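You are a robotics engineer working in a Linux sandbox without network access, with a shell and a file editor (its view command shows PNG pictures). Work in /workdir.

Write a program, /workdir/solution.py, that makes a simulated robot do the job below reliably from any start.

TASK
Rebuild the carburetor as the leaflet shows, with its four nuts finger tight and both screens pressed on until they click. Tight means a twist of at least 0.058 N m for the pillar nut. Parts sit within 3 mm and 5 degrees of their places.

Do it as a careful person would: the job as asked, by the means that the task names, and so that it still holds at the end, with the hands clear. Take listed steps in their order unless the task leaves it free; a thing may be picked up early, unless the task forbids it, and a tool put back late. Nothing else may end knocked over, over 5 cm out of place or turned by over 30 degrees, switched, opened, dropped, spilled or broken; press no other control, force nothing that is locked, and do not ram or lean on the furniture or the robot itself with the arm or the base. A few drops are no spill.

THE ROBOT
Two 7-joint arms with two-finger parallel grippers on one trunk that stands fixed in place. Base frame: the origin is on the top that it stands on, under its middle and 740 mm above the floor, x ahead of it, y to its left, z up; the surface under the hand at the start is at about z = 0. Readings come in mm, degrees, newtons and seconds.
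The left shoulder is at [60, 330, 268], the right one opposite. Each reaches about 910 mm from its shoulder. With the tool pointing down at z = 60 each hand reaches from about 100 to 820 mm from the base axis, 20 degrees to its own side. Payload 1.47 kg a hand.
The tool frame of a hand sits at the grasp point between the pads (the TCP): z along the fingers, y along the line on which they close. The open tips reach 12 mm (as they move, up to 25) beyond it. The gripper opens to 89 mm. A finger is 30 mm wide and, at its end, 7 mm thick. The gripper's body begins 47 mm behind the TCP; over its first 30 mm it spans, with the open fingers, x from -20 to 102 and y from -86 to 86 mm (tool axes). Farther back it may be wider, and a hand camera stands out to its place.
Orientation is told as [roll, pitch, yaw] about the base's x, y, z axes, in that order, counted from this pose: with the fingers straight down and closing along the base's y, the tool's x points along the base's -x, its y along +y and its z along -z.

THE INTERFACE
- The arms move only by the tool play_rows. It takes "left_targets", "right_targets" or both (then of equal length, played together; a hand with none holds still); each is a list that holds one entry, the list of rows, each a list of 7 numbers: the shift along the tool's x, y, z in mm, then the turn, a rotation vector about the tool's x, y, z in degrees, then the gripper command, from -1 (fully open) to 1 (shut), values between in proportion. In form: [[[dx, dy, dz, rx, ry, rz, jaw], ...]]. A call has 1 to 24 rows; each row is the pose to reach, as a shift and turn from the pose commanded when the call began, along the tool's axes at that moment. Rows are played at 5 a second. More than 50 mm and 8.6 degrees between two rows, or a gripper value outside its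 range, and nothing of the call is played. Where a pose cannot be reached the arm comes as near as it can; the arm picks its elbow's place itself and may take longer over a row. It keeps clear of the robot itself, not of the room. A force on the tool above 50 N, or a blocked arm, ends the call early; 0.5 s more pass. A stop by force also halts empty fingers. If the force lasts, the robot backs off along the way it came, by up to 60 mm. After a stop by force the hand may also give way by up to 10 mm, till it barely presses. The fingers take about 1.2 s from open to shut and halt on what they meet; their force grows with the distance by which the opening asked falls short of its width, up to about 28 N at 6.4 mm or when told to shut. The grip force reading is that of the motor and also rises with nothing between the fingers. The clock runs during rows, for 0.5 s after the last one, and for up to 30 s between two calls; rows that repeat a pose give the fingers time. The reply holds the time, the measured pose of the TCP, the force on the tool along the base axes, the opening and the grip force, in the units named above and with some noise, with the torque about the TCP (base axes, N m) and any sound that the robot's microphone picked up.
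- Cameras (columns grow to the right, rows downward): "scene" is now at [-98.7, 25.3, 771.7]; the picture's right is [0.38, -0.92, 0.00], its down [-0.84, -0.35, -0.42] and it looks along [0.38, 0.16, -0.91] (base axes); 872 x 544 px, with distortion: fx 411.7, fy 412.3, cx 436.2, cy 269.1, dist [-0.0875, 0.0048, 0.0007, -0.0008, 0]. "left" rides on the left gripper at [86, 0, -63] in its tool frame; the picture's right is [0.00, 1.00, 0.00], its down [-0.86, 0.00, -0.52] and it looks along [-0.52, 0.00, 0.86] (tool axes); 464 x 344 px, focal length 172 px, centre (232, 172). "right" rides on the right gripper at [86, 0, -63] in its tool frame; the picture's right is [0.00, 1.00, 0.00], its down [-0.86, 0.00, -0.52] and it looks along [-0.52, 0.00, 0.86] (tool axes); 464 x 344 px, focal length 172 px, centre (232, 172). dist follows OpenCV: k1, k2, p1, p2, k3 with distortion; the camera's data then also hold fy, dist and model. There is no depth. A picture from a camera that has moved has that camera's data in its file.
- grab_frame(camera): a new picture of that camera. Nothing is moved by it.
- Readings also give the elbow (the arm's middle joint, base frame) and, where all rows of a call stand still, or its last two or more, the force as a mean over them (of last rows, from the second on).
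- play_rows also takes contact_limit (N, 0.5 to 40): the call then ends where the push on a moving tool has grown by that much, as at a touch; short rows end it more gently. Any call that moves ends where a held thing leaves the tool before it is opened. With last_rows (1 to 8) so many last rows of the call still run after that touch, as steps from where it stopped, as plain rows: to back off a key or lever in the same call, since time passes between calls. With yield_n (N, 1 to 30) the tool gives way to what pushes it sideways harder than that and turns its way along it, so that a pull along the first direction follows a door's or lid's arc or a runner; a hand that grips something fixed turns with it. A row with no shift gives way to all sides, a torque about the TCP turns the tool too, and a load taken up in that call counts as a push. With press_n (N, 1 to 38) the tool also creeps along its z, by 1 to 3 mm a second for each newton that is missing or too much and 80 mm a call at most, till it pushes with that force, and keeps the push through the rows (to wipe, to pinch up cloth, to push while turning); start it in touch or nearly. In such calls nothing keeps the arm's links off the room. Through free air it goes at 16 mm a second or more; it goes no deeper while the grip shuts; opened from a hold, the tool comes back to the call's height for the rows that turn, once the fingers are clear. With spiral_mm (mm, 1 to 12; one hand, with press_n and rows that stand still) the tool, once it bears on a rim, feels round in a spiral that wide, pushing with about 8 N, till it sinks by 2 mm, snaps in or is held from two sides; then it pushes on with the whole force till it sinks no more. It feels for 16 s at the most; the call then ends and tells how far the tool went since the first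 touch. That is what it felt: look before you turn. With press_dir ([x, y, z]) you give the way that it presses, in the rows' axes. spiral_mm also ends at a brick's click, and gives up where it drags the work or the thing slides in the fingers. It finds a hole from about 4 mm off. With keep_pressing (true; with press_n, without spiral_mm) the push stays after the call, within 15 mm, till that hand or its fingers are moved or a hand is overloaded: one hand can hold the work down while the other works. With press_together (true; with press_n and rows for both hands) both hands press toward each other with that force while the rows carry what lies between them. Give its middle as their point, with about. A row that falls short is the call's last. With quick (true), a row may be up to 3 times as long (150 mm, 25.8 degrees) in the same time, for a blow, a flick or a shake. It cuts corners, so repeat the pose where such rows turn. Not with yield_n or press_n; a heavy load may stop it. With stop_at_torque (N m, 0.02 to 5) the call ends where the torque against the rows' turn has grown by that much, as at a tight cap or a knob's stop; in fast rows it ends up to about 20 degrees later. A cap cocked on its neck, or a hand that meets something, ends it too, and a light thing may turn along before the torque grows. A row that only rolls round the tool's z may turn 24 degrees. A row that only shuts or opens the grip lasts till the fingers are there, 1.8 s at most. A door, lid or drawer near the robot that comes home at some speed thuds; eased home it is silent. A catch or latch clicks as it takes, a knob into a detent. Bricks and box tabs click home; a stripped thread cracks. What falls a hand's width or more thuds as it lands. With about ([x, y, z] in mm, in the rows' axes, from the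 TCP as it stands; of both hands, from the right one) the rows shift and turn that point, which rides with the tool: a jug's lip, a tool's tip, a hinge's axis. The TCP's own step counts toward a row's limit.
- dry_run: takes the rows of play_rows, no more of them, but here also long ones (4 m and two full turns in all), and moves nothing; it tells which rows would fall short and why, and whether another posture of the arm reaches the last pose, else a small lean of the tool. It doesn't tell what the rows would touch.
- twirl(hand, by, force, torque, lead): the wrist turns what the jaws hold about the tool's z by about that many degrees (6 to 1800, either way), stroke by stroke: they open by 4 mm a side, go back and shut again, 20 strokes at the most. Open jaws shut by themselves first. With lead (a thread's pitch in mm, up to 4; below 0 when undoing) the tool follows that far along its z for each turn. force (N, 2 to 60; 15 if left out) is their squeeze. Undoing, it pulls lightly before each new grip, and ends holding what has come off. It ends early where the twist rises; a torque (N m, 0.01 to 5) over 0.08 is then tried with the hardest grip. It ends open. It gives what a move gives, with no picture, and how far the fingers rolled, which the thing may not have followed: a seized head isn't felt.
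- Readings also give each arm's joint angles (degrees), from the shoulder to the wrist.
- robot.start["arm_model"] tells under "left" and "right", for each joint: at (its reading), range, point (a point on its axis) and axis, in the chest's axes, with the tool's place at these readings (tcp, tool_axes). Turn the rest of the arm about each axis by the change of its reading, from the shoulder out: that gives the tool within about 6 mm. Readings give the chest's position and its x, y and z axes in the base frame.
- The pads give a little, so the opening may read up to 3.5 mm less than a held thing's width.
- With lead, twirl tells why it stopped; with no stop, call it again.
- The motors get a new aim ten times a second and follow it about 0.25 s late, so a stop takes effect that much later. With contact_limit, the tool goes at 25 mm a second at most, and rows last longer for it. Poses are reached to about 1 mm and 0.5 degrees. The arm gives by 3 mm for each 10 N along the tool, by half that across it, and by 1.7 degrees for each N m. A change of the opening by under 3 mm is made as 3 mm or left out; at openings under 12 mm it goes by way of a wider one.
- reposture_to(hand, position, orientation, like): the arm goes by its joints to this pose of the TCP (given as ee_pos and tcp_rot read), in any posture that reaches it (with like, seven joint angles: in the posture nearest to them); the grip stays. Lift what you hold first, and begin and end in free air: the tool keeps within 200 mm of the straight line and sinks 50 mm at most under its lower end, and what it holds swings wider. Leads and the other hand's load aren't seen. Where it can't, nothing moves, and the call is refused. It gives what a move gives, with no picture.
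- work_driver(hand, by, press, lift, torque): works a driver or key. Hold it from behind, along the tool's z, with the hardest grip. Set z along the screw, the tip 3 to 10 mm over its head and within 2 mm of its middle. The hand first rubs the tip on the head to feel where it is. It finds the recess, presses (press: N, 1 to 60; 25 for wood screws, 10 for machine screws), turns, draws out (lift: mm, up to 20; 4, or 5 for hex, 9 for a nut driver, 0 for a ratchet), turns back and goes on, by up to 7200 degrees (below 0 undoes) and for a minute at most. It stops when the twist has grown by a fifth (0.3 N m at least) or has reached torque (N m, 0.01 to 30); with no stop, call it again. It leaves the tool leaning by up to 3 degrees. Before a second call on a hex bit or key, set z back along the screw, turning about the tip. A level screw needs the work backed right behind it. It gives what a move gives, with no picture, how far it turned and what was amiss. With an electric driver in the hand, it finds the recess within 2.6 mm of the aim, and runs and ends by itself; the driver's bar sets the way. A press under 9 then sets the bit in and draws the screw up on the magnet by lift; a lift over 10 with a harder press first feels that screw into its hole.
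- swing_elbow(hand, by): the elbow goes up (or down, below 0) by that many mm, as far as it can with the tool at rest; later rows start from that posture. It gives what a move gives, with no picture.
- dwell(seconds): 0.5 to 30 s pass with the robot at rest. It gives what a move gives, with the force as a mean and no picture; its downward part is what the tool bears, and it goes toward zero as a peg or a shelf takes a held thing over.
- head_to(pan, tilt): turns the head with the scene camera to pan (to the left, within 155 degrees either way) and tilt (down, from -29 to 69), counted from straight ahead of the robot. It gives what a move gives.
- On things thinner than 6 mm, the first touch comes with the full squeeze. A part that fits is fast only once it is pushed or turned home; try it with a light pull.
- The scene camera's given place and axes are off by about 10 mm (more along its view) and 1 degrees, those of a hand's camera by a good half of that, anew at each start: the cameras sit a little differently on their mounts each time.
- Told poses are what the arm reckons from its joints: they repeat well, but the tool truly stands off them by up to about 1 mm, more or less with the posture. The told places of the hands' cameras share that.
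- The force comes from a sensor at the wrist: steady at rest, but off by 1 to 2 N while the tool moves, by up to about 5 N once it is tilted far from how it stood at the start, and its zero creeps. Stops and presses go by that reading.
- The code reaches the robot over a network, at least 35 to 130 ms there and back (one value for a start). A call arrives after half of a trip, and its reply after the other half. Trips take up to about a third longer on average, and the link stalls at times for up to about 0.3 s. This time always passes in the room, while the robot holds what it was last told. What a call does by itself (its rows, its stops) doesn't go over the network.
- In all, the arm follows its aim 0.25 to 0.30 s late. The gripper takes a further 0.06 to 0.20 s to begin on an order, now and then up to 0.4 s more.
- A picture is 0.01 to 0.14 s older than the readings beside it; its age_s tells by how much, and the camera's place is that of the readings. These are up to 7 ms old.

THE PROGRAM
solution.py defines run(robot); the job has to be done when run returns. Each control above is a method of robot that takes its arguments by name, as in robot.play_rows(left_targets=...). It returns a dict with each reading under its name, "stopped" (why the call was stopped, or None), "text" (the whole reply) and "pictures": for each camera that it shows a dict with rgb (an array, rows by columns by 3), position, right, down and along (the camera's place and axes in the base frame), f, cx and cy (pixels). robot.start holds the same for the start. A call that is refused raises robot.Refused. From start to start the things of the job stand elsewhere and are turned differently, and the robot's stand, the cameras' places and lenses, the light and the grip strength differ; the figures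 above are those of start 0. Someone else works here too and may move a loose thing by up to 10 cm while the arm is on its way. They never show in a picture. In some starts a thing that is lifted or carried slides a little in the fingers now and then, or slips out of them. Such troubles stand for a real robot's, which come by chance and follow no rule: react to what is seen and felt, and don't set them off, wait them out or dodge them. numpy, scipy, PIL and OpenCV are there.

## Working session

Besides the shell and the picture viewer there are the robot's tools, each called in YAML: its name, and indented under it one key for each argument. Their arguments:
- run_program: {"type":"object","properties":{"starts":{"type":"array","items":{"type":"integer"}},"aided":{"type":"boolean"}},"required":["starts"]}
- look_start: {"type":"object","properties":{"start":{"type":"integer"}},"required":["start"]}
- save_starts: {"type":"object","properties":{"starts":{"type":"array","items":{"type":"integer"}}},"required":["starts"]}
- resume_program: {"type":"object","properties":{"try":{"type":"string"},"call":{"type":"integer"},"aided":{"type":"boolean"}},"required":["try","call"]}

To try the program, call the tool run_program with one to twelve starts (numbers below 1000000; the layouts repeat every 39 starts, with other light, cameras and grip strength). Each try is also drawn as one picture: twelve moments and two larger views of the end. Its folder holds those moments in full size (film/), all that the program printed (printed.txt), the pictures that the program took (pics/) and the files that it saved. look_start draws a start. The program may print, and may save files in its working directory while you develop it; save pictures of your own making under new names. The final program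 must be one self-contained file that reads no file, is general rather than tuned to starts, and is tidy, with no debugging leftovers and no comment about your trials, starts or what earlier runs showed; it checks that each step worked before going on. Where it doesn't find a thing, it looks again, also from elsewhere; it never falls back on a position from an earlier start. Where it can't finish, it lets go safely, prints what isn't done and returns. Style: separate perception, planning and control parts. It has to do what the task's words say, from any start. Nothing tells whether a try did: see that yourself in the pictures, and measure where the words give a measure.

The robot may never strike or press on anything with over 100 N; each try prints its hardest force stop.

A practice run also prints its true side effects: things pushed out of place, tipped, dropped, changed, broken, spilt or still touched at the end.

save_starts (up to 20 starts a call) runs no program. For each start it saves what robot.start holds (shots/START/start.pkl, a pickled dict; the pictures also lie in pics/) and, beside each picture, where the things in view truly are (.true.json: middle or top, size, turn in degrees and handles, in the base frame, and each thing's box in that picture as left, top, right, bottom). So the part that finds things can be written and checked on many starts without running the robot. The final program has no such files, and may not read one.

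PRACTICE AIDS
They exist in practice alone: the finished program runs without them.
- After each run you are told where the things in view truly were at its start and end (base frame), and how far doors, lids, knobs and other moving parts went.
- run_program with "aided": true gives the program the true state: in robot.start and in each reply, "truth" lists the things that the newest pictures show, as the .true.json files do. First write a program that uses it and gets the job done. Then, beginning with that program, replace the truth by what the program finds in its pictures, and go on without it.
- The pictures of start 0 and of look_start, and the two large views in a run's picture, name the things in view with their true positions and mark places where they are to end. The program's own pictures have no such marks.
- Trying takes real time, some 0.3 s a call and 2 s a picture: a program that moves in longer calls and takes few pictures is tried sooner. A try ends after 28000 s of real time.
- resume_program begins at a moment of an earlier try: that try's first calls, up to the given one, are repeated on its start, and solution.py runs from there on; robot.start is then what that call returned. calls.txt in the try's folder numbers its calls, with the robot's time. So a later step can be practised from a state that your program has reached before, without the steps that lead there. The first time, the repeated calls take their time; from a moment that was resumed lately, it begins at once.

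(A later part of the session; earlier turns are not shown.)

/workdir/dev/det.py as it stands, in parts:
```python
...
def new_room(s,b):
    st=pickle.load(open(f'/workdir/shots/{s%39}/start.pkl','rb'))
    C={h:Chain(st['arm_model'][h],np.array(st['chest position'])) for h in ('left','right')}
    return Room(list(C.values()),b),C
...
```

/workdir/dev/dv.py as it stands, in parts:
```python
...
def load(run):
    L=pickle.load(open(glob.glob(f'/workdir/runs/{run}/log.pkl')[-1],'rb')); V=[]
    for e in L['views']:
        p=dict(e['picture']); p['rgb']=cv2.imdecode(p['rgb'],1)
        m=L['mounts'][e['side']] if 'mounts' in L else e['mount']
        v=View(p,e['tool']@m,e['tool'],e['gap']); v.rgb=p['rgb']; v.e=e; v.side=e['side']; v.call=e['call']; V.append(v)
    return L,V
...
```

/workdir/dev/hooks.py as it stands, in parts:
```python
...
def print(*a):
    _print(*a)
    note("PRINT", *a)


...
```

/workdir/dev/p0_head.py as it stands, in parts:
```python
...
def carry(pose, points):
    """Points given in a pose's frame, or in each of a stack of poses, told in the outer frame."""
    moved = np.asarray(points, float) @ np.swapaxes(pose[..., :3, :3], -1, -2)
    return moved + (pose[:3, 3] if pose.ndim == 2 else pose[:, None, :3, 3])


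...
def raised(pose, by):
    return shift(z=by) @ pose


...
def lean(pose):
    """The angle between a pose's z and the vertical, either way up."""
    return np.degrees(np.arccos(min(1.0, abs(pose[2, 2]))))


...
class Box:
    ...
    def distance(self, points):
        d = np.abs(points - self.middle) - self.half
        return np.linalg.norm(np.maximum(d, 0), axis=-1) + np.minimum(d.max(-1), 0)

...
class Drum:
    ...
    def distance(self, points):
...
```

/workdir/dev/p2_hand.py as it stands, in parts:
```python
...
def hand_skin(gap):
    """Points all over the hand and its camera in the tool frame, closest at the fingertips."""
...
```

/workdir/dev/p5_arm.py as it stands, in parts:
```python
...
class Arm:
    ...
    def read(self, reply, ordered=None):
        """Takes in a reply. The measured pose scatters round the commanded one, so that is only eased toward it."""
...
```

```bash
cd /workdir/dev; cat > /tmp/b.py <<'EOF'
exec(open('det.py').read())
# clearance to the robot by my model at poses that were really reached (looks) in all runs
out=[]
for d in sorted(glob.glob('/workdir/runs/02[12]_*')):
    L=pickle.load(open(d+'/log.pkl','rb')); s=int(d.split('start')[1]); room,C=new_room(s,L['body'])
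    for e in L['views']:
        for dz in ((0,-28) if e['tag']=='pick' else (0,)):
            P=carry(raised(e['pose'],dz),hand_skin(round(e['gap'])))
            for n,t in (('pole',room.pole),*(('col',c) for c in room.columns.values())):
                D=t.distance(P)
                if D.min()<30: out.append((n,round(D.min()),d[-11:],e['call'],e['tag'],dz,round(lean(e['pose'])),P[D.argmin()].round().tolist(),hand_skin(round(e['gap']))[D.argmin()].round().tolist()))
for o in sorted(out): print(*o)
EOF
python3 - < /tmp/b.py; grep -h "PLAN" ../runs/022_*/notes.txt | grep -v "lean 0 0" | cut -c1-150
```

```text
col 24 022_start16 506 look_from 0 0 [132.0, 282.0, 239.0] [-16.0, 68.0, -55.0]
col 24 022_start16 651 look_from 0 0 [132.0, 282.0, 240.0] [-16.0, 68.0, -55.0]
col 24 022_start16 676 look_from 0 0 [131.0, 282.0, 233.0] [-16.0, 68.0, -48.0]
col 25 /021_start5 96 look_from 0 0 [144.0, 310.0, 263.0] [-56.0, -20.0, -78.0]
col 25 /021_start5 100 look_from 0 0 [146.0, 315.0, 300.0] [-56.0, 20.0, -115.0]
col 25 021_start10 76 look_from 0 0 [133.0, 377.0, 323.0] [-41.0, -54.0, -138.0]
col 25 021_start13 27 look_from 0 0 [140.0, 365.0, 239.0] [-16.0, 68.0, -55.0]
col 25 022_start13 29 look_from 0 0 [140.0, 363.0, 239.0] [-16.0, 68.0, -55.0]
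col 25 022_start13 483 look_from 0 0 [115.0, 263.0, 300.0] [-56.0, -20.0, -115.0]
col 25 022_start16 535 look_from 0 0 [132.0, 281.0, 240.0] [-16.0, 68.0, -55.0]
col 25 022_start16 564 look_from 0 0 [132.0, 282.0, 233.0] [-16.0, 68.0, -48.0]
col 25 022_start16 593 look_from 0 0 [132.0, 282.0, 233.0] [-16.0, 68.0, -48.0]
col 25 022_start16 622 look_from 0 0 [132.0, 281.0, 239.0] [-16.0, 68.0, -55.0]
col 25 022_start18 200 pick -28 70 [138.0, 291.0, 24.0] [-16.0, -62.0, -51.0]
col 26 /021_start0 359 look_from 0 0 [140.0, 294.0, 239.0] [16.0, 68.0, -55.0]
col 26 /021_start0 472 look_from 0 0 [132.0, 280.0, 234.0] [-16.0, 68.0, -48.0]
col 26 /021_start0 478 look_from 0 0 [132.0, 281.0, 240.0] [16.0, -68.0, -55.0]
col 26 021_start19 15 look_from 0 0 [131.0, 382.0, 232.0] [-16.0, -68.0, -48.0]
col 26 022_start16 522 look_from 0 0 [144.0, 355.0, 300.0] [-56.0, 20.0, -115.0]
col 26 022_start16 545 look_from 0 0 [146.0, 350.0, 301.0] [-56.0, -20.0, -115.0]
col 26 022_start16 551 look_from 0 0 [144.0, 356.0, 263.0] [-56.0, 20.0, -78.0]
col 26 022_start16 574 look_from 0 0 [146.0, 350.0, 300.0] [-56.0, -20.0, -115.0]
col 26 022_start16 580 look_from 0 0 [144.0, 356.0, 262.0] [-56.0, 20.0, -78.0]
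col 26 022_start16 609 look_from 0 0 [144.0, 356.0, 263.0] [-56.0, 20.0, -78.0]
col 26 022_start16 632 look_from 0 0 [145.0, 350.0, 300.0] [-56.0, -20.0, -115.0]
col 26 022_start16 638 look_from 0 0 [144.0, 356.0, 263.0] [-56.0, 20.0, -78.0]
col 27 /021_start0 351 look_from 0 0 [141.0, 294.0, 233.0] [-16.0, -68.0, -48.0]
col 27 /021_start0 355 look_from 0 0 [147.0, 348.0, 263.0] [-56.0, 20.0, -78.0]
col 27 /021_start2 310 look_from 0 0 [146.0, 310.0, 300.0] [-56.0, 20.0, -115.0]
col 27 022_start16 514 look_from 0 0 [141.0, 293.0, 240.0] [-16.0, -68.0, -55.0]
col 27 022_start16 516 look_from 0 0 [147.0, 350.0, 300.0] [-56.0, -20.0, -115.0]
col 27 022_start16 526 look_from 0 0 [140.0, 292.0, 233.0] [16.0, 68.0, -48.0]
col 27 022_start16 543 look_from 0 0 [140.0, 292.0, 233.0] [-16.0, -68.0, -48.0]
col 27 022_start16 555 look_from 0 0 [140.0, 292.0, 240.0] [16.0, 68.0, -55.0]
col 27 022_start16 572 look_from 0 0 [141.0, 293.0, 240.0] [-16.0, -68.0, -55.0]
col 27 022_start16 584 look_from 0 0 [140.0, 292.0, 240.0] [16.0, 68.0, -55.0]
col 27 022_start16 601 look_from 0 0 [140.0, 293.0, 239.0] [-16.0, -68.0, -55.0]
col 27 022_start16 603 look_from 0 0 [146.0, 350.0, 299.0] [-56.0, -20.0, -115.0]
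col 27 022_start16 613 look_from 0 0 [140.0, 292.0, 240.0] [16.0, 68.0, -55.0]
col 27 022_start16 630 look_from 0 0 [141.0, 293.0, 240.0] [-16.0, -68.0, -55.0]
col 28 /021_start5 92 look_from 0 0 [140.0, 371.0, 240.0] [16.0, -69.0, -55.0]
col 28 022_start13 440 look_from 0 0 [139.0, 374.0, 240.0] [-16.0, 68.0, -55.0]
col 28 022_start16 642 look_from 0 0 [141.0, 292.0, 233.0] [16.0, 68.0, -48.0]
col 28 022_start18 17 look_from 0 0 [140.0, 370.0, 233.0] [-16.0, 68.0, -48.0]
col 29 /021_start0 357 look_from 0 0 [145.0, 297.0, 323.0] [-41.0, 54.0, -138.0]
col 29 /021_start0 474 look_from 0 0 [144.0, 365.0, 263.0] [-56.0, 20.0, -78.0]
col 29 /021_start5 102 look_from 0 0 [140.0, 372.0, 232.0] [-16.0, 69.0, -48.0]
col 29 /022_start5 513 look_from 0 0 [140.0, 287.0, 233.0] [-16.0, -68.0, -48.0]
col 29 022_start11 115 pick -28 42 [131.0, 280.0, 32.0] [-16.0, 29.0, 22.0]
col 30 /021_start0 349 look_from 0 0 [146.0, 298.0, 322.0] [41.0, -54.0, -138.0]
col 30 021_start14 378 look_from 0 0 [144.0, 293.0, 300.0] [-56.0, -20.0, -115.0]
col 30 021_start14 382 look_from 0 0 [146.0, 298.0, 300.0] [-56.0, 20.0, -115.0]
col 30 022_start16 512 look_from 0 0 [145.0, 297.0, 323.0] [41.0, -54.0, -138.0]
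pole 13 /022_start0 93 pick -28 14 [64.0, -10.0, 20.0] [-16.0, 34.0, 24.0]
pole 13 /022_start0 93 pick 0 14 [64.0, -10.0, 48.0] [-16.0, 34.0, 24.0]
pole 14 021_start16 77 pick -28 0 [39.0, 38.0, 127.0] [-41.0, 42.0, -90.0]
pole 14 021_start16 77 pick 0 0 [39.0, 38.0, 155.0] [-41.0, 42.0, -90.0]
pole 14 022_start16 56 pick -28 0 [40.0, 37.0, 186.0] [-41.0, 42.0, -150.0]
pole 14 022_start16 56 pick 0 0 [40.0, 37.0, 214.0] [-41.0, 42.0, -150.0]
pole 19 /021_start0 95 pick -28 15 [70.0, -13.0, 20.0] [-16.0, 34.0, 24.0]
pole 19 /021_start0 95 pick 0 15 [70.0, -13.0, 48.0] [-16.0, 34.0, 24.0]
pole 21 /022_start1 122 pick -28 14 [50.0, -31.0, 174.0] [41.0, 54.0, -150.0]
pole 21 /022_start1 122 pick 0 14 [50.0, -31.0, 202.0] [41.0, 54.0, -150.0]
pole 25 /021_start0 621 look_from 0 0 [34.0, -52.0, 231.0] [106.0, 20.0, -46.0]
pole 26 022_start13 553 pick -28 0 [66.0, -30.0, 75.0] [28.0, -54.0, -45.0]
pole 27 /021_start0 169 pick -28 28 [50.0, -57.0, 72.0] [106.0, -20.0, -94.0]
pole 28 /021_start0 527 look_from 0 0 [33.0, -55.0, 278.0] [106.0, 20.0, -94.0]
pole 28 /021_start0 684 look_from 0 0 [34.0, -55.0, 231.0] [106.0, 20.0, -46.0]
pole 28 /022_start1 58 look_from 0 0 [34.0, -54.0, 232.0] [106.0, 20.0, -46.0]
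pole 28 /022_start1 63 pick -28 14 [40.0, 70.0, 59.0] [106.0, -20.0, -46.0]
pole 29 /022_start1 98 pick -28 14 [57.0, -54.0, 70.0] [106.0, 20.0, -58.0]
pole 29 022_start16 261 pick -28 0 [45.0, 52.0, 100.0] [16.0, 65.0, -53.0]
pole 29 022_start16 261 pick 0 0 [45.0, 52.0, 128.0] [16.0, 65.0, -53.0]
pole 30 /021_start2 31 look_from 0 0 [51.0, 48.0, 231.0] [106.0, 20.0, -46.0]
pole 30 021_start19 540 look_from 0 0 [34.0, -56.0, 232.0] [106.0, 20.0, -46.0]
pole 30 022_start13 553 pick 0 0 [60.0, -19.0, 208.0] [41.0, -54.0, -150.0]
[89 177s] PLAN choke tube [87. 15.] left 6.81 2.45 lean 14 14 lead [ 0.  0. 32.] gap 50.5 to [ 320. -185.    0.]
[222 405s] PLAN booster venturi [  97. -218.] right 7.36 1.57 lean 42 42 lead [ 0.  0. 26.] gap 59 to [ 345. -260.    0.]
[321 579s] PLAN float [ 167. -234.] right 4.26 1.16 lean 28 28 lead [ 0.  0. 45.] gap 79 to [ 320. -235.    0.]
[349 631s] PLAN pump spring [ 127. -155.] right 4.08 1.09 lean 14 14 lead [ 0.  0. 29.] gap 28 to [ 320. -185.    0.]
[433 774s] PLAN trumpet [241. 404.] left 3.59 0.64 lean 14 14 lead [ 0.  0. 24.] gap 61.5 to [420. 465.   0.]
[537 1206s] PLAN pillar nut [ 68. 424.] left 9.05 4.52 lean 70 70 lead [-7. 17. 26.] gap 26.8 to [320. 465.   0.]
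[588 1426s] PLAN pillar nut [173. 478.] left 3.77 1.0 lean 28 28 lead [ 0.  0. 35.] gap 25 to [320. 465.   0.]
[61 107s] PLAN choke tube [164.  57.] right 5.47 1.88 lean 14 14 lead [ 0.  0. 30.] gap 50.5 to [ 320. -210.    0.]
[95 190s] PLAN choke tube [183. -74.] right 4.66 1.67 lean 14 14 lead [ 0.  0. 30.] gap 50.5 to [ 320. -210.    0.]
[118 249s] PLAN choke tube [152.  -6.] right 5.69 2.18 lean 14 14 lead [-5. -5. 30.] gap 50.5 to [ 320. -210.    0.]
[241 482s] PLAN idle jet [ 123. -218.] right 5.65 1.12 lean 28 28 lead [ 0.  0. 33.] gap 21 to [ 295. -160.    0.]
[269 533s] PLAN float [383.  37.] right 4.49 1.3 lean 14 14 lead [ 0.  0. 41.] gap 79 to [ 320. -185.    0.]
[313 613s] PLAN pump plunger [ 232. -269.] right 3.5 0.95 lean 28 28 lead [ 0.  0. 32.] gap 23.6 to [ 320. -210.    0.]
[457 1178s] PLAN pillar nut [146. 243.] left 3.96 1.05 lean 28 28 lead [ 0.  0. 35.] gap 25 to [320. 215.   0.]
[501 1388s] PLAN pillar nut [197. 420.] left 3.63 0.85 lean 28 28 lead [ 0.  0. 35.] gap 26.8 to [345. 415.   0.]
[575 1667s] PLAN screen [  35. -175.] right 6.98 1.99 lean 28 28 lead [ 0.  0. 34.] gap 69 to [ 320. -185.    0.]
[199 359s] PLAN idle jet [286. -66.] right 6.09 3.41 lean 14 14 lead [-0. -6. 22.] gap 21 to [ 296. -160.    0.]
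[319 579s] PLAN trumpet [175. 395.] left 3.97 0.97 lean 28 28 lead [ 0.  0. 29.] gap 61.5 to [371. 415.   0.]
[112 196s] PLAN booster venturi [163. 296.] left 4.57 1.5 lean 42 42 lead [ 0.  0. 29.] gap 59 to [245. 115.   0.]
[218 366s] PLAN float [115. 189.] left 4.02 1.08 lean 28 28 lead [ 0.  0. 44.] gap 41 to [245. 115.   0.]
[549 1485s] PLAN screen [303. 292.] left 3.69 1.23 lean 14 14 lead [ 0.  0. 34.] gap 69 to [320. 215.   0.]
[582 1552s] PLAN screen [362. 552.] left 3.72 1.25 lean 14 14 lead [ 0.  0. 34.] gap 69 to [345. 640.   0.]
[122 228s] PLAN booster venturi [415. -18.] right 4.93 1.41 lean 28 28 lead [15.  0. 29.] gap 59 to [ 370. -184.    0.]
[207 402s] PLAN idle jet [240. -52.] right 4.58 1.88 lean 14 14 lead [-6.  0. 24.] gap 21 to [ 295. -159.    0.]
[398 1044s] PLAN pillar nut [176. 237.] left 3.66 0.86 lean 28 28 lead [ 0.  0. 35.] gap 25 to [320. 216.   0.]
[500 1498s] PLAN pillar nut [229. 110.] right 3.51 0.61 lean 14 14 lead [ 0.  0. 31.] gap 26.8 to [320. 216.   0.]
[107 223s] PLAN booster venturi [373. 451.] left 3.97 0.77 lean 14 14 lead [ 0.  0. 30.] gap 59 to [320. 590.   0.]
[190 365s] PLAN idle jet [522. 106.] left 6.57 3.99 lean 14 14 lead [ 0.  0. 23.] gap 21 to [420. 115.   0.]
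[430 1547s] PLAN pillar nut [418. 248.] left 3.37 0.77 lean 14 14 lead [ 7. -0. 27.] gap 26.8 to [420. 140.   0.]
[72 144s] PLAN choke tube [162. 249.] left 4.35 1.42 lean 42 42 lead [ 0.  0. 28.] gap 50.5 to [245.  90.   0.]
[116 216s] PLAN booster venturi [440. 323.] left 4.54 1.2 lean 14 14 lead [ 0.  0. 24.] gap 59 to [470.  65.   0.]
[198 351s] PLAN idle jet [245. 323.] left 14.6 9.35 lean 70 70 lead [-14. -17.   8.] gap 15 to [295. 140.   0.]
[249 442s] PLAN float [554. -82.] left 4.59 1.43 lean 42 42 lead [ 0.  0. 46.] gap 41 to [495.  15.   0.]
[98 190s] PLAN choke tube [ 151. -215.] left 4.28 1.2 lean 28 28 lead [ 6.  6. 33.] gap 50.5 to [145. -60.   0.]
[241 452s] PLAN idle jet [ 195. -267.] right 3.86 1.03 lean 28 28 lead [ 0.  0. 33.] gap 21 to [ 320. -235.    0.]
[443 1108s] PLAN pillar nut [192. 431.] left 3.52 0.85 lean 28 28 lead [ 0.  0. 35.] gap 25 to [320. 465.   0.]
[526 1404s] PLAN pillar nut [146. 355.] left 8.92 4.59 lean 37 54 lead [ 0.  0. 25.] gap 26.8 to [420. 415.   0.]
```

```bash
cd /workdir/dev; wc -l p[0-9]_*.py hooks.py; cat build.sh; cat p0_head.py; cat p1_shape.py
```

```text
   130 p0_head.py
   267 p1_shape.py
    38 p2_hand.py
   499 p3_view.py
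   573 p4_plan.py
   154 p5_arm.py
   137 p6_crew.py
   348 p7_job.py
   119 hooks.py
  2265 total
#!/bin/bash
# build.sh dev [extra.py] | final
cd /workdir/dev
if [ "$1" = final ]; then cat p[0-9]_*.py | python3 strip_notes.py > ../solution.py; else cat p[0-9]_*.py $2 hooks.py > ../solution.py; fi
python3 -m py_compile ../solution.py && wc -l ../solution.py; rm -rf ../__pycache__
"""Rebuilds the carburetor: finds the body and its parts, then fits them in the leaflet's order.

Lengths are in mm and angles in degrees. A pose is a 4 x 4 matrix in the robot's base frame.
"""
from copy import copy
from dataclasses import dataclass, replace
from functools import cached_property, lru_cache

import cv2
import numpy as np
from scipy.spatial.transform import Rotation

# ======================================================================================
# Geometry
# ======================================================================================

UP = np.array([0.0, 0.0, 1.0])


def unit(v):
    return v / np.maximum(np.linalg.norm(v, axis=-1, keepdims=True), 1e-12)


def wrap(angle, period=360):
    return (angle + period / 2) % period - period / 2


def pose_of(position=(0, 0, 0), axes=np.eye(3)):
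    pose = np.eye(4)
    pose[:3, :3], pose[:3, 3] = axes, position
    return pose


def shift(x=0.0, y=0.0, z=0.0):
    return pose_of((x, y, z))


def turn(x=0.0, y=0.0, z=0.0):
    """The turn by a rotation vector."""
    return pose_of(axes=Rotation.from_rotvec([x, y, z], degrees=True).as_matrix())


def inverse(pose):
    return pose_of(-pose[:3, :3].T @ pose[:3, 3], pose[:3, :3].T)


def carry(pose, points):
    """Points given in a pose's frame, or in each of a stack of poses, told in the outer frame."""
    moved = np.asarray(points, float) @ np.swapaxes(pose[..., :3, :3], -1, -2)
    return moved + (pose[:3, 3] if pose.ndim == 2 else pose[:, None, :3, 3])


def nudged(pose, step):
    """The pose shifted by step[:3] and turned about its own origin by step[3:], in the outer axes."""
    return pose_of(pose[:3, 3] + step[:3], turn(*step[3:6])[:3, :3] @ pose[:3, :3])


def raised(pose, by):
    return shift(z=by) @ pose


def between(a, b, share):
    """The pose that lies that share of the way from a to b."""
    return nudged(a, share * np.r_[b[:3, 3] - a[:3, 3], rotation_vector(b @ inverse(a))])


def rotation_vector(pose):
    return Rotation.from_matrix(pose[:3, :3]).as_rotvec(degrees=True)


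def heading(pose):
    return np.degrees(np.arctan2(pose[1, 0], pose[0, 0]))


def lean(pose):
    """The angle between a pose's z and the vertical, either way up."""
    return np.degrees(np.arccos(min(1.0, abs(pose[2, 2]))))


def apart(a, b):
    """The level distance between two poses."""
    return float(np.linalg.norm(a[:2, 3] - b[:2, 3]))


class Box:
    """A solid between two corners."""

    def __init__(self, low, high):
        self.low, self.high = np.minimum(low, high), np.maximum(low, high)
        self.middle, self.half = (self.low + self.high) / 2, (self.high - self.low) / 2
        self.span = np.linalg.norm(np.abs(self.middle) + self.half)

    def skin(self, pitch):
        """Points spread over the box's faces."""
        ticks = [np.linspace(-1, 1, max(2, int(np.ceil(2 * half / pitch)) + 1)) for half in self.half]
        grid = np.stack(np.meshgrid(*ticks), -1).reshape(-1, 3)
        return self.middle + self.half * grid[np.abs(grid).max(1) == 1]

    def distance(self, points):
        d = np.abs(points - self.middle) - self.half
        return np.linalg.norm(np.maximum(d, 0), axis=-1) + np.minimum(d.max(-1), 0)

    def blocks(self, eye, points):
        """Which points the box hides from the eye."""
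        way = points - eye
        way = np.where(np.abs(way) < 1e-9, 1e-9, way)
        a, b = (self.low - eye) / way, (self.high - eye) / way
        enter, leave = np.minimum(a, b).max(-1), np.maximum(a, b).min(-1)
        return (enter < leave) & (enter < 1) & (leave > 0)


class Drum:
    """An upright cylinder, cone or tube."""

    def __init__(self, radius, foot, top, bore=0.0, top_radius=None, at=(0, 0)):
        self.radius, self.foot, self.top, self.bore, self.at = radius, foot, top, bore, np.array(at, float)
        self.top_radius = radius if top_radius is None else top_radius
        widest = max(radius, self.top_radius)
        self.low, self.high = np.r_[self.at - widest, foot], np.r_[self.at + widest, top]
        self.span = np.hypot(np.hypot(*at) + widest, max(abs(foot), abs(top)))

    def distance(self, points):
        r, z = np.linalg.norm(points[..., :2] - self.at, axis=-1), points[..., 2]
        side = r - np.interp(z, (self.foot, self.top), (self.radius, self.top_radius))
        if self.bore:
            side = np.maximum(side, self.bore - r)
        end = np.maximum(self.foot - z, z - self.top)
        return np.hypot(np.maximum(side, 0), np.maximum(end, 0)) + np.minimum(np.maximum(side, end), 0)


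# ======================================================================================
# What the things look like
# ======================================================================================

DARK_INSIDE, DARK_OUTSIDE, EITHER = 1, -1, 0


def ring(radius, z, at=(0, 0), shade=EITHER, skip=0.0):
    """Edge samples round a level circle: rows of point, tangent and the side that is darker."""
    a = np.linspace(0, 2 * np.pi, int(np.clip(radius * 3, 16, 48)), endpoint=False) + 0.05
    a = a[np.abs(np.sin(a)) >= skip]
    o = np.zeros_like(a)
    return np.c_[at[0] + radius * np.cos(a), at[1] + radius * np.sin(a), o + z, -np.sin(a), np.cos(a), o, o + shade]


def line(start, end, shade=EITHER, pitch=3.0):
    start, way = np.array(start, float), np.subtract(end, start)
    count = max(2, round(np.linalg.norm(way) / pitch))
    points = start + way * ((np.arange(count) + 0.5) / count)[:, None]
    return np.c_[points, np.tile([*unit(way), shade], (count, 1))]


def frame(x0, x1, y0, y1, z, corner=0.0, shade=EITHER, pitch=3.0):
    """Edge samples along a level rectangle, without its rounded corners."""
    c = corner
    sides = [((x0 + c, y0), (x1 - c, y0)), ((x1, y0 + c), (x1, y1 - c)),
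             ((x1 - c, y1), (x0 + c, y1)), ((x0, y1 - c), (x0, y0 + c))]
    return np.vstack([line((*a, z), (*b, z), shade, pitch) for a, b in sides])


class Shape:
    """The solids that make up a thing, and the edges that a camera can see on it."""

    def __init__(self, solids, edges=(np.zeros((0, 7)),), walls=(), coiled=False):
        self.solids, self.edges, self.walls = solids, np.vstack(edges), [(*wall, 0, 0)[:6] for wall in walls]
        self.coiled, self.fuzzy = coiled, False
        self.span = max(solid.span for solid in solids)
        self.bounds = Box(np.min([solid.low for solid in solids], 0), np.max([solid.high for solid in solids], 0))
        self.radius = self.bounds.half[:2].max() * (1.25 if self.bounds.half[:2].min() > 60 else 1)

    def distance(self, points):
        return np.min([solid.distance(points) for solid in self.solids], axis=0)

    @cached_property
    def core(self):
        """Points spread through the inside."""
        ticks = np.linspace(-0.9, 0.9, 9)
        grid = self.bounds.middle + self.bounds.half * np.stack(np.meshgrid(ticks, ticks, ticks), -1).reshape(-1, 3)
        return grid[self.distance(grid) < -0.5]

    @cached_property
    def fallen(self):
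        """The same thing with the edges that show when it lies on its side or stands on its head."""
        solids, edges, walls = [], [], []
        for solid in self.solids:
            if isinstance(solid, Drum):
                solids.append(Drum(solid.radius, solid.foot, solid.top, 0, solid.top_radius, solid.at))
                edges += [ring(solid.radius, solid.foot, solid.at)[::2], ring(solid.top_radius, solid.top, solid.at)[::2]]
                if solid.radius == solid.top_radius:
                    walls += 2 * [(solid.radius, solid.foot + 0.5, solid.top - 0.5, EITHER, *solid.at)]
            else:
                solids.append(solid)
                corners = solid.skin(np.inf)
                edges += [line(a, b) for a in corners for b in corners if (a < b).sum() == 1 and (a <= b).all()]
        shape = Shape(solids, edges, walls)
        shape.fuzzy = self.coiled
        return shape

    def resting(self, tilt, roll=0):
        """The pose in which the thing rests, tipped over that far, with its middle over the origin."""
        pose = turn(y=tilt) @ turn(z=roll) @ shift(*-self.bounds.middle)
        return raised(pose, -carry(pose, self.edges[:, :3])[:, 2].min())

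    def lengthwise(self, pose):
        """The level step that takes the thing, in that pose, just past its own end."""
        return max(2.2 * self.bounds.half[:, None] * pose[:3, :3].T * [1, 1, 0], key=np.linalg.norm)

    def seen_from(self, eye):
        """The fixed edges and the flanks of round walls that the thing itself doesn't hide."""
        edges = [self.edges]
        for radius, foot, top, shade, x, y in self.walls:
            spread = np.arccos(min(1.0, radius / max(np.hypot(eye[0] - x, eye[1] - y), 1e-6)))
            for side in (1, -1):
                a = np.arctan2(eye[1] - y, eye[0] - x) + side * spread
                ends = [(x + radius * np.cos(a), y + radius * np.sin(a), z) for z in (foot, top)]
                edges.append(line(*ends[::side], shade, 2.0))
        edges = np.vstack(edges)
        steps = np.geomspace(0.8, 70, 20)[:, None, None]
        rays = edges[:, :3] + steps * unit(eye - edges[:, :3])
        return edges[self.distance(rays).min(0) > -0.25]


# The body's frame lies on its top face between the barrels, with x toward the float chamber.
DECK = 118.0
BARRELS = [(0, 45), (0, -45)]
MAIN_WELLS = [(17, 10.5), (17, -10.5)]
IDLE_WELLS = [(-14, 10.5), (-14, -10.5)]
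PUMP_WELL = (72, -45)
CHAMBER = (70.2, 23)
STUDS = [(42, 45), (42, -45), (-42, 45), (-42, -45)]
BARE_DECK = [(38, 0, 0), (-35, 0, 0), (38, 20, 0), (-35, 20, 0), (45, -20, 0)]
STUD_TOP = 16.0
COVER_THICK = 6.0
FLANGE_THICK = 5.0


def body_shape():
    edges = [frame(-52, 92, -74, 74, 0, 13, pitch=5), frame(54.4, 86, -11.8, 57.8, 0, 2, DARK_INSIDE),
             ring(8.4, -1, PUMP_WELL, DARK_INSIDE)]
    edges += [ring(19.2, -1, at, DARK_INSIDE, skip=0.35) for at in BARRELS]
    edges += [ring(5.6, -1, at, DARK_INSIDE) for at in MAIN_WELLS]
    edges += [ring(4.7, -1, at, DARK_INSIDE) for at in IDLE_WELLS]
    return Shape([Drum(3.5, 0, STUD_TOP, at=at) for at in STUDS], edges)


def choke_shape():
    return Shape([Drum(18.3, 0, 26, 16.5)],
                 [ring(18.3, 25.5, shade=DARK_INSIDE), ring(18.3, 0.6, shade=DARK_INSIDE)],
                 [(18.3, 1, 25, DARK_INSIDE)])


def booster_shape():
    edges = [ring(15.6, 24, shade=DARK_INSIDE, skip=0.2), ring(18.3, 23, skip=0.3), ring(18.3, 0.7),
             ring(7.3, 23, shade=DARK_OUTSIDE, skip=0.35), ring(5.6, 23, shade=DARK_INSIDE)]
    for s in (1, -1):
        edges.append(line((s * 22.8, -3.5, 24), (s * 22.8, 3.5, 24), pitch=1.4))
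        for t in (1, -1):
            edges.append(line((s * 19, t * 4, 24), (s * 22.5, t * 4, 24), pitch=1.2))
            edges.append(line((s * 8.5, t * 1.6, 22), (s * 14.5, t * 1.6, 22), pitch=2.0))
    tabs = [Box((s * 17, -3.5, 16), (s * 22.8, 3.5, 23.5)) for s in (1, -1)]
    return Shape([Drum(18.3, 0, 23.5, 15.8), Drum(7.2, 4, 22.5, 5.7), *tabs], edges, [(18.3, 1, 22, EITHER)])


def emulsion_shape():
    return Shape([Drum(5, 35, 48), Drum(3.5, 6, 35), Drum(4.6, 0, 6)], [ring(5, 47.6)],
                 [(5, 35, 47, EITHER), (3.5, 21, 31, EITHER)])


def jet_shape():
    return Shape([Drum(4, 16, 28), Drum(2.7, 6, 16), Drum(3.5, 0, 6)], [ring(4.05, 27.5)], [(4.05, 17, 27, EITHER)])


def float_shape():
    return Shape([Box((-32.3, -13.3, 0.7), (32.3, 13.3, 23.1)), Drum(2.5, 25, 34)],
                 [frame(-20, 20, -4.2, 4.2, 26.9, 0.7, DARK_OUTSIDE, 2), frame(-32.3, 32.3, -13.3, 13.3, 23.1, 4, DARK_INSIDE, 4),
                  frame(-32.3, 32.3, -13.3, 13.3, 2, 4, DARK_INSIDE, 4)])


def spring_shape():
    return Shape([Drum(6.6, 0, 19.6)], [ring(7.5, 19.4), ring(5.2, 19.4, shade=DARK_INSIDE), ring(7.5, 0.8)],
                 [(7.5, 1, 19, EITHER)], coiled=True)


def plunger_shape():
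    return Shape([Drum(5.3, 26, 36), Drum(3.8, 12, 26), Drum(7.9, 0, 12)],
                 [ring(5.3, 35.3), ring(7.9, 12), ring(7.9, 0.8)],
                 [(5.3, 27, 35, EITHER), (3.9, 14, 24, EITHER), (7.9, 1, 11, EITHER)])


def cover_shape():
    t = COVER_THICK
    edges = [frame(-52, 92, -74, 74, t, 13, pitch=6), ring(6.5, t, PUMP_WELL, DARK_INSIDE),
             ring(4.9, 24, (10, 0), DARK_INSIDE)]
    edges += [ring(18.2, t, at) for at in BARRELS] + [ring(3.5, t, at, DARK_INSIDE) for at in STUDS]
    return Shape([Box((-52, -74, 0), (92, 74, t)), Box((-6, -11, 0), (46, 11, 24)),
                  Box((56, -10, 0), (84, 56, 14)), Drum(7, 0, 33, at=CHAMBER)], edges)


def trumpet_shape():
    t, edges = FLANGE_THICK, [ring(24.6, 35.3)]
    for s in (1, -1):
        ear = ring(8.5, t, (s * 42, 0))
        edges += [ring(3.2, t, (s * 42, 0)), ear[s * ear[:, 0] > 44]]
        edges += [line((s * 10, k * 22.6, t), (s * 44.5, k * 8.1, t)) for k in (1, -1)]
    return Shape([Drum(20, 0, 22), Drum(20, 22, 35.5, top_radius=24.5), Box((-50, -8, 0), (50, 8, t)),
                  Box((-28, -17, 0), (28, 17, t))], edges)


def nut_shape():
    corners = [(6.9 * np.cos(a), 6.9 * np.sin(a)) for a in np.radians(np.arange(0, 361, 60))]
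    edges = [ring(7.5, 1.5)] + [line((*a, 46), (*b, 46), pitch=1.6) for a, b in zip(corners, corners[1:])]
    edges += [line((*a, 5), (*a, 44), pitch=4) for a in corners[:6]]
    return Shape([Drum(6.2, 0, 46), Drum(5, 46, 49, top_radius=2), Drum(7.4, 0, 1.5)], edges)


def screen_shape():
    return Shape([Drum(28, 0, 12), Drum(23, 12, 15), Drum(22, 15, 21, top_radius=8)],
                 [ring(28, 12, shade=DARK_INSIDE), ring(28, 0.4, shade=DARK_INSIDE), ring(23.1, 15.5, shade=DARK_OUTSIDE)])


RACK_HOLES = [(x, 0) for x in (-69, -23, 23, 69)]
RACK_FLOOR = 4.0


def jet_block_shape():
    holes = [ring(5.4, 21.5, at, DARK_INSIDE) for at in RACK_HOLES]
    return Shape([Box((-88, -18.5, 0), (88, 18.5, 21.5))], [frame(-88, 88, -18.5, 18.5, 21.5, 2, pitch=5), *holes])


def nut_block_shape():
    holes = [ring(8.9, 15.5, (x, y), DARK_INSIDE) for x in (-24, 24) for y in (-24, 24)]
    return Shape([Box((-43, -43, 0), (43, 43, 15.5))], [frame(-43, 43, -43, 43, 15.5, 2, pitch=5), *holes])


@dataclass(frozen=True, eq=False)
class Kind:
    """A sort of thing on the bench."""
    name: str
    shape: Shape
    count: int
    level: float         # the height at which its clearest edges lie
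    period: int = 0      # the turn after which it looks the same; 0 if it is round
    colours: Box = None  # the range of its brightness, warmth and redness, where that helps to tell it
    falls: tuple = ()    # the other ways in which it can come to rest, each a tilt and a roll


BRASS = Box((-1.6, 0.33, -0.05), (0.5, 1.0, 0.4))
STEEL = Box((-1.3, -0.35, -0.2), (0.6, 0.5, 0.2))
BLACK = Box((-3.0, -0.2, -0.1), (-0.7, 0.32, 0.16))
ON_SIDE, ON_HEAD = (90, 0), (180, 0)
CHOKE = Kind("choke tube", choke_shape(), 2, 25.5, 0, BLACK, (ON_SIDE,))
BOOSTER = Kind("booster venturi", booster_shape(), 2, 23.5, 180, BRASS, ((90, 90), (90, 45), (90, 135), ON_HEAD))
EMULSION = Kind("emulsion tube", emulsion_shape(), 2, 47.6, 0, BRASS, (ON_SIDE,))
JET = Kind("idle jet", jet_shape(), 2, 27.5, 0, STEEL, (ON_SIDE,))
FLOAT = Kind("float", float_shape(), 1, 25.0, 180, BLACK, ((90, 90), ON_HEAD))
SPRING = Kind("pump spring", spring_shape(), 1, 19.2, 0, STEEL, (ON_SIDE,))
PLUNGER = Kind("pump plunger", plunger_shape(), 1, 35.3, 0, BRASS, ((96, 0),))
COVER = Kind("cover", cover_shape(), 1, COVER_THICK, 360)
TRUMPET = Kind("trumpet", trumpet_shape(), 2, 35.3, 180, None, ((90, 90), ON_HEAD))
NUT = Kind("pillar nut", nut_shape(), 4, 46.0, 60, STEEL, ((91.5, 30),))
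SCREEN = Kind("screen", screen_shape(), 2, 12.0)
JET_BLOCK = Kind("jet block", jet_block_shape(), 1, 21.5, 180)
NUT_BLOCK = Kind("nut block", nut_block_shape(), 1, 15.5, 90)
LARGE_KINDS = [COVER, JET_BLOCK, NUT_BLOCK, TRUMPET, SCREEN, FLOAT, BOOSTER, CHOKE]
SMALL_KINDS = [NUT, EMULSION, SPRING, PLUNGER, JET]
PARTS = [kind for kind in LARGE_KINDS + SMALL_KINDS if kind not in (JET_BLOCK, NUT_BLOCK)]


@dataclass(eq=False)
class Thing:
    shape: Shape
    pose: np.ndarray
    kind: Kind = None

    @property
    def upright(self):
        return self.pose[2, 2] > 0.9

    @property
    def middle(self):
        return carry(self.pose, self.shape.bounds.middle)

    def distance(self, points):
        return self.shape.distance(carry(inverse(self.pose), points))


BODY = body_shape()
BODY_BLOCK = Shape([Box((-52, -74, -11), (92, 74, 0)), Box((-37, -77, -DECK), (32, 77, 0)), Box((30, -60, -52), (90, 63, 0)),
                    Box((-50.5, -85.5, -DECK), (80.5, 85.5, 10.5 - DECK)), Box((-26, -83, -77), (11, -74, -26))] + BODY.solids)

# The leaflet's frame lies at the middle of its lower edge and leans back with it.
LEAFLET_LEAN = turn(y=30)
LEAFLET = Shape([Box((0.5, -210, 0), (10, 210, 311))],
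                [line((0, -210, 0), (0, 210, 0), pitch=8), line((0, 210, 0), (0, 210, 130), pitch=5),
                 line((0, -210, 130), (0, -210, 0), pitch=5)])
```

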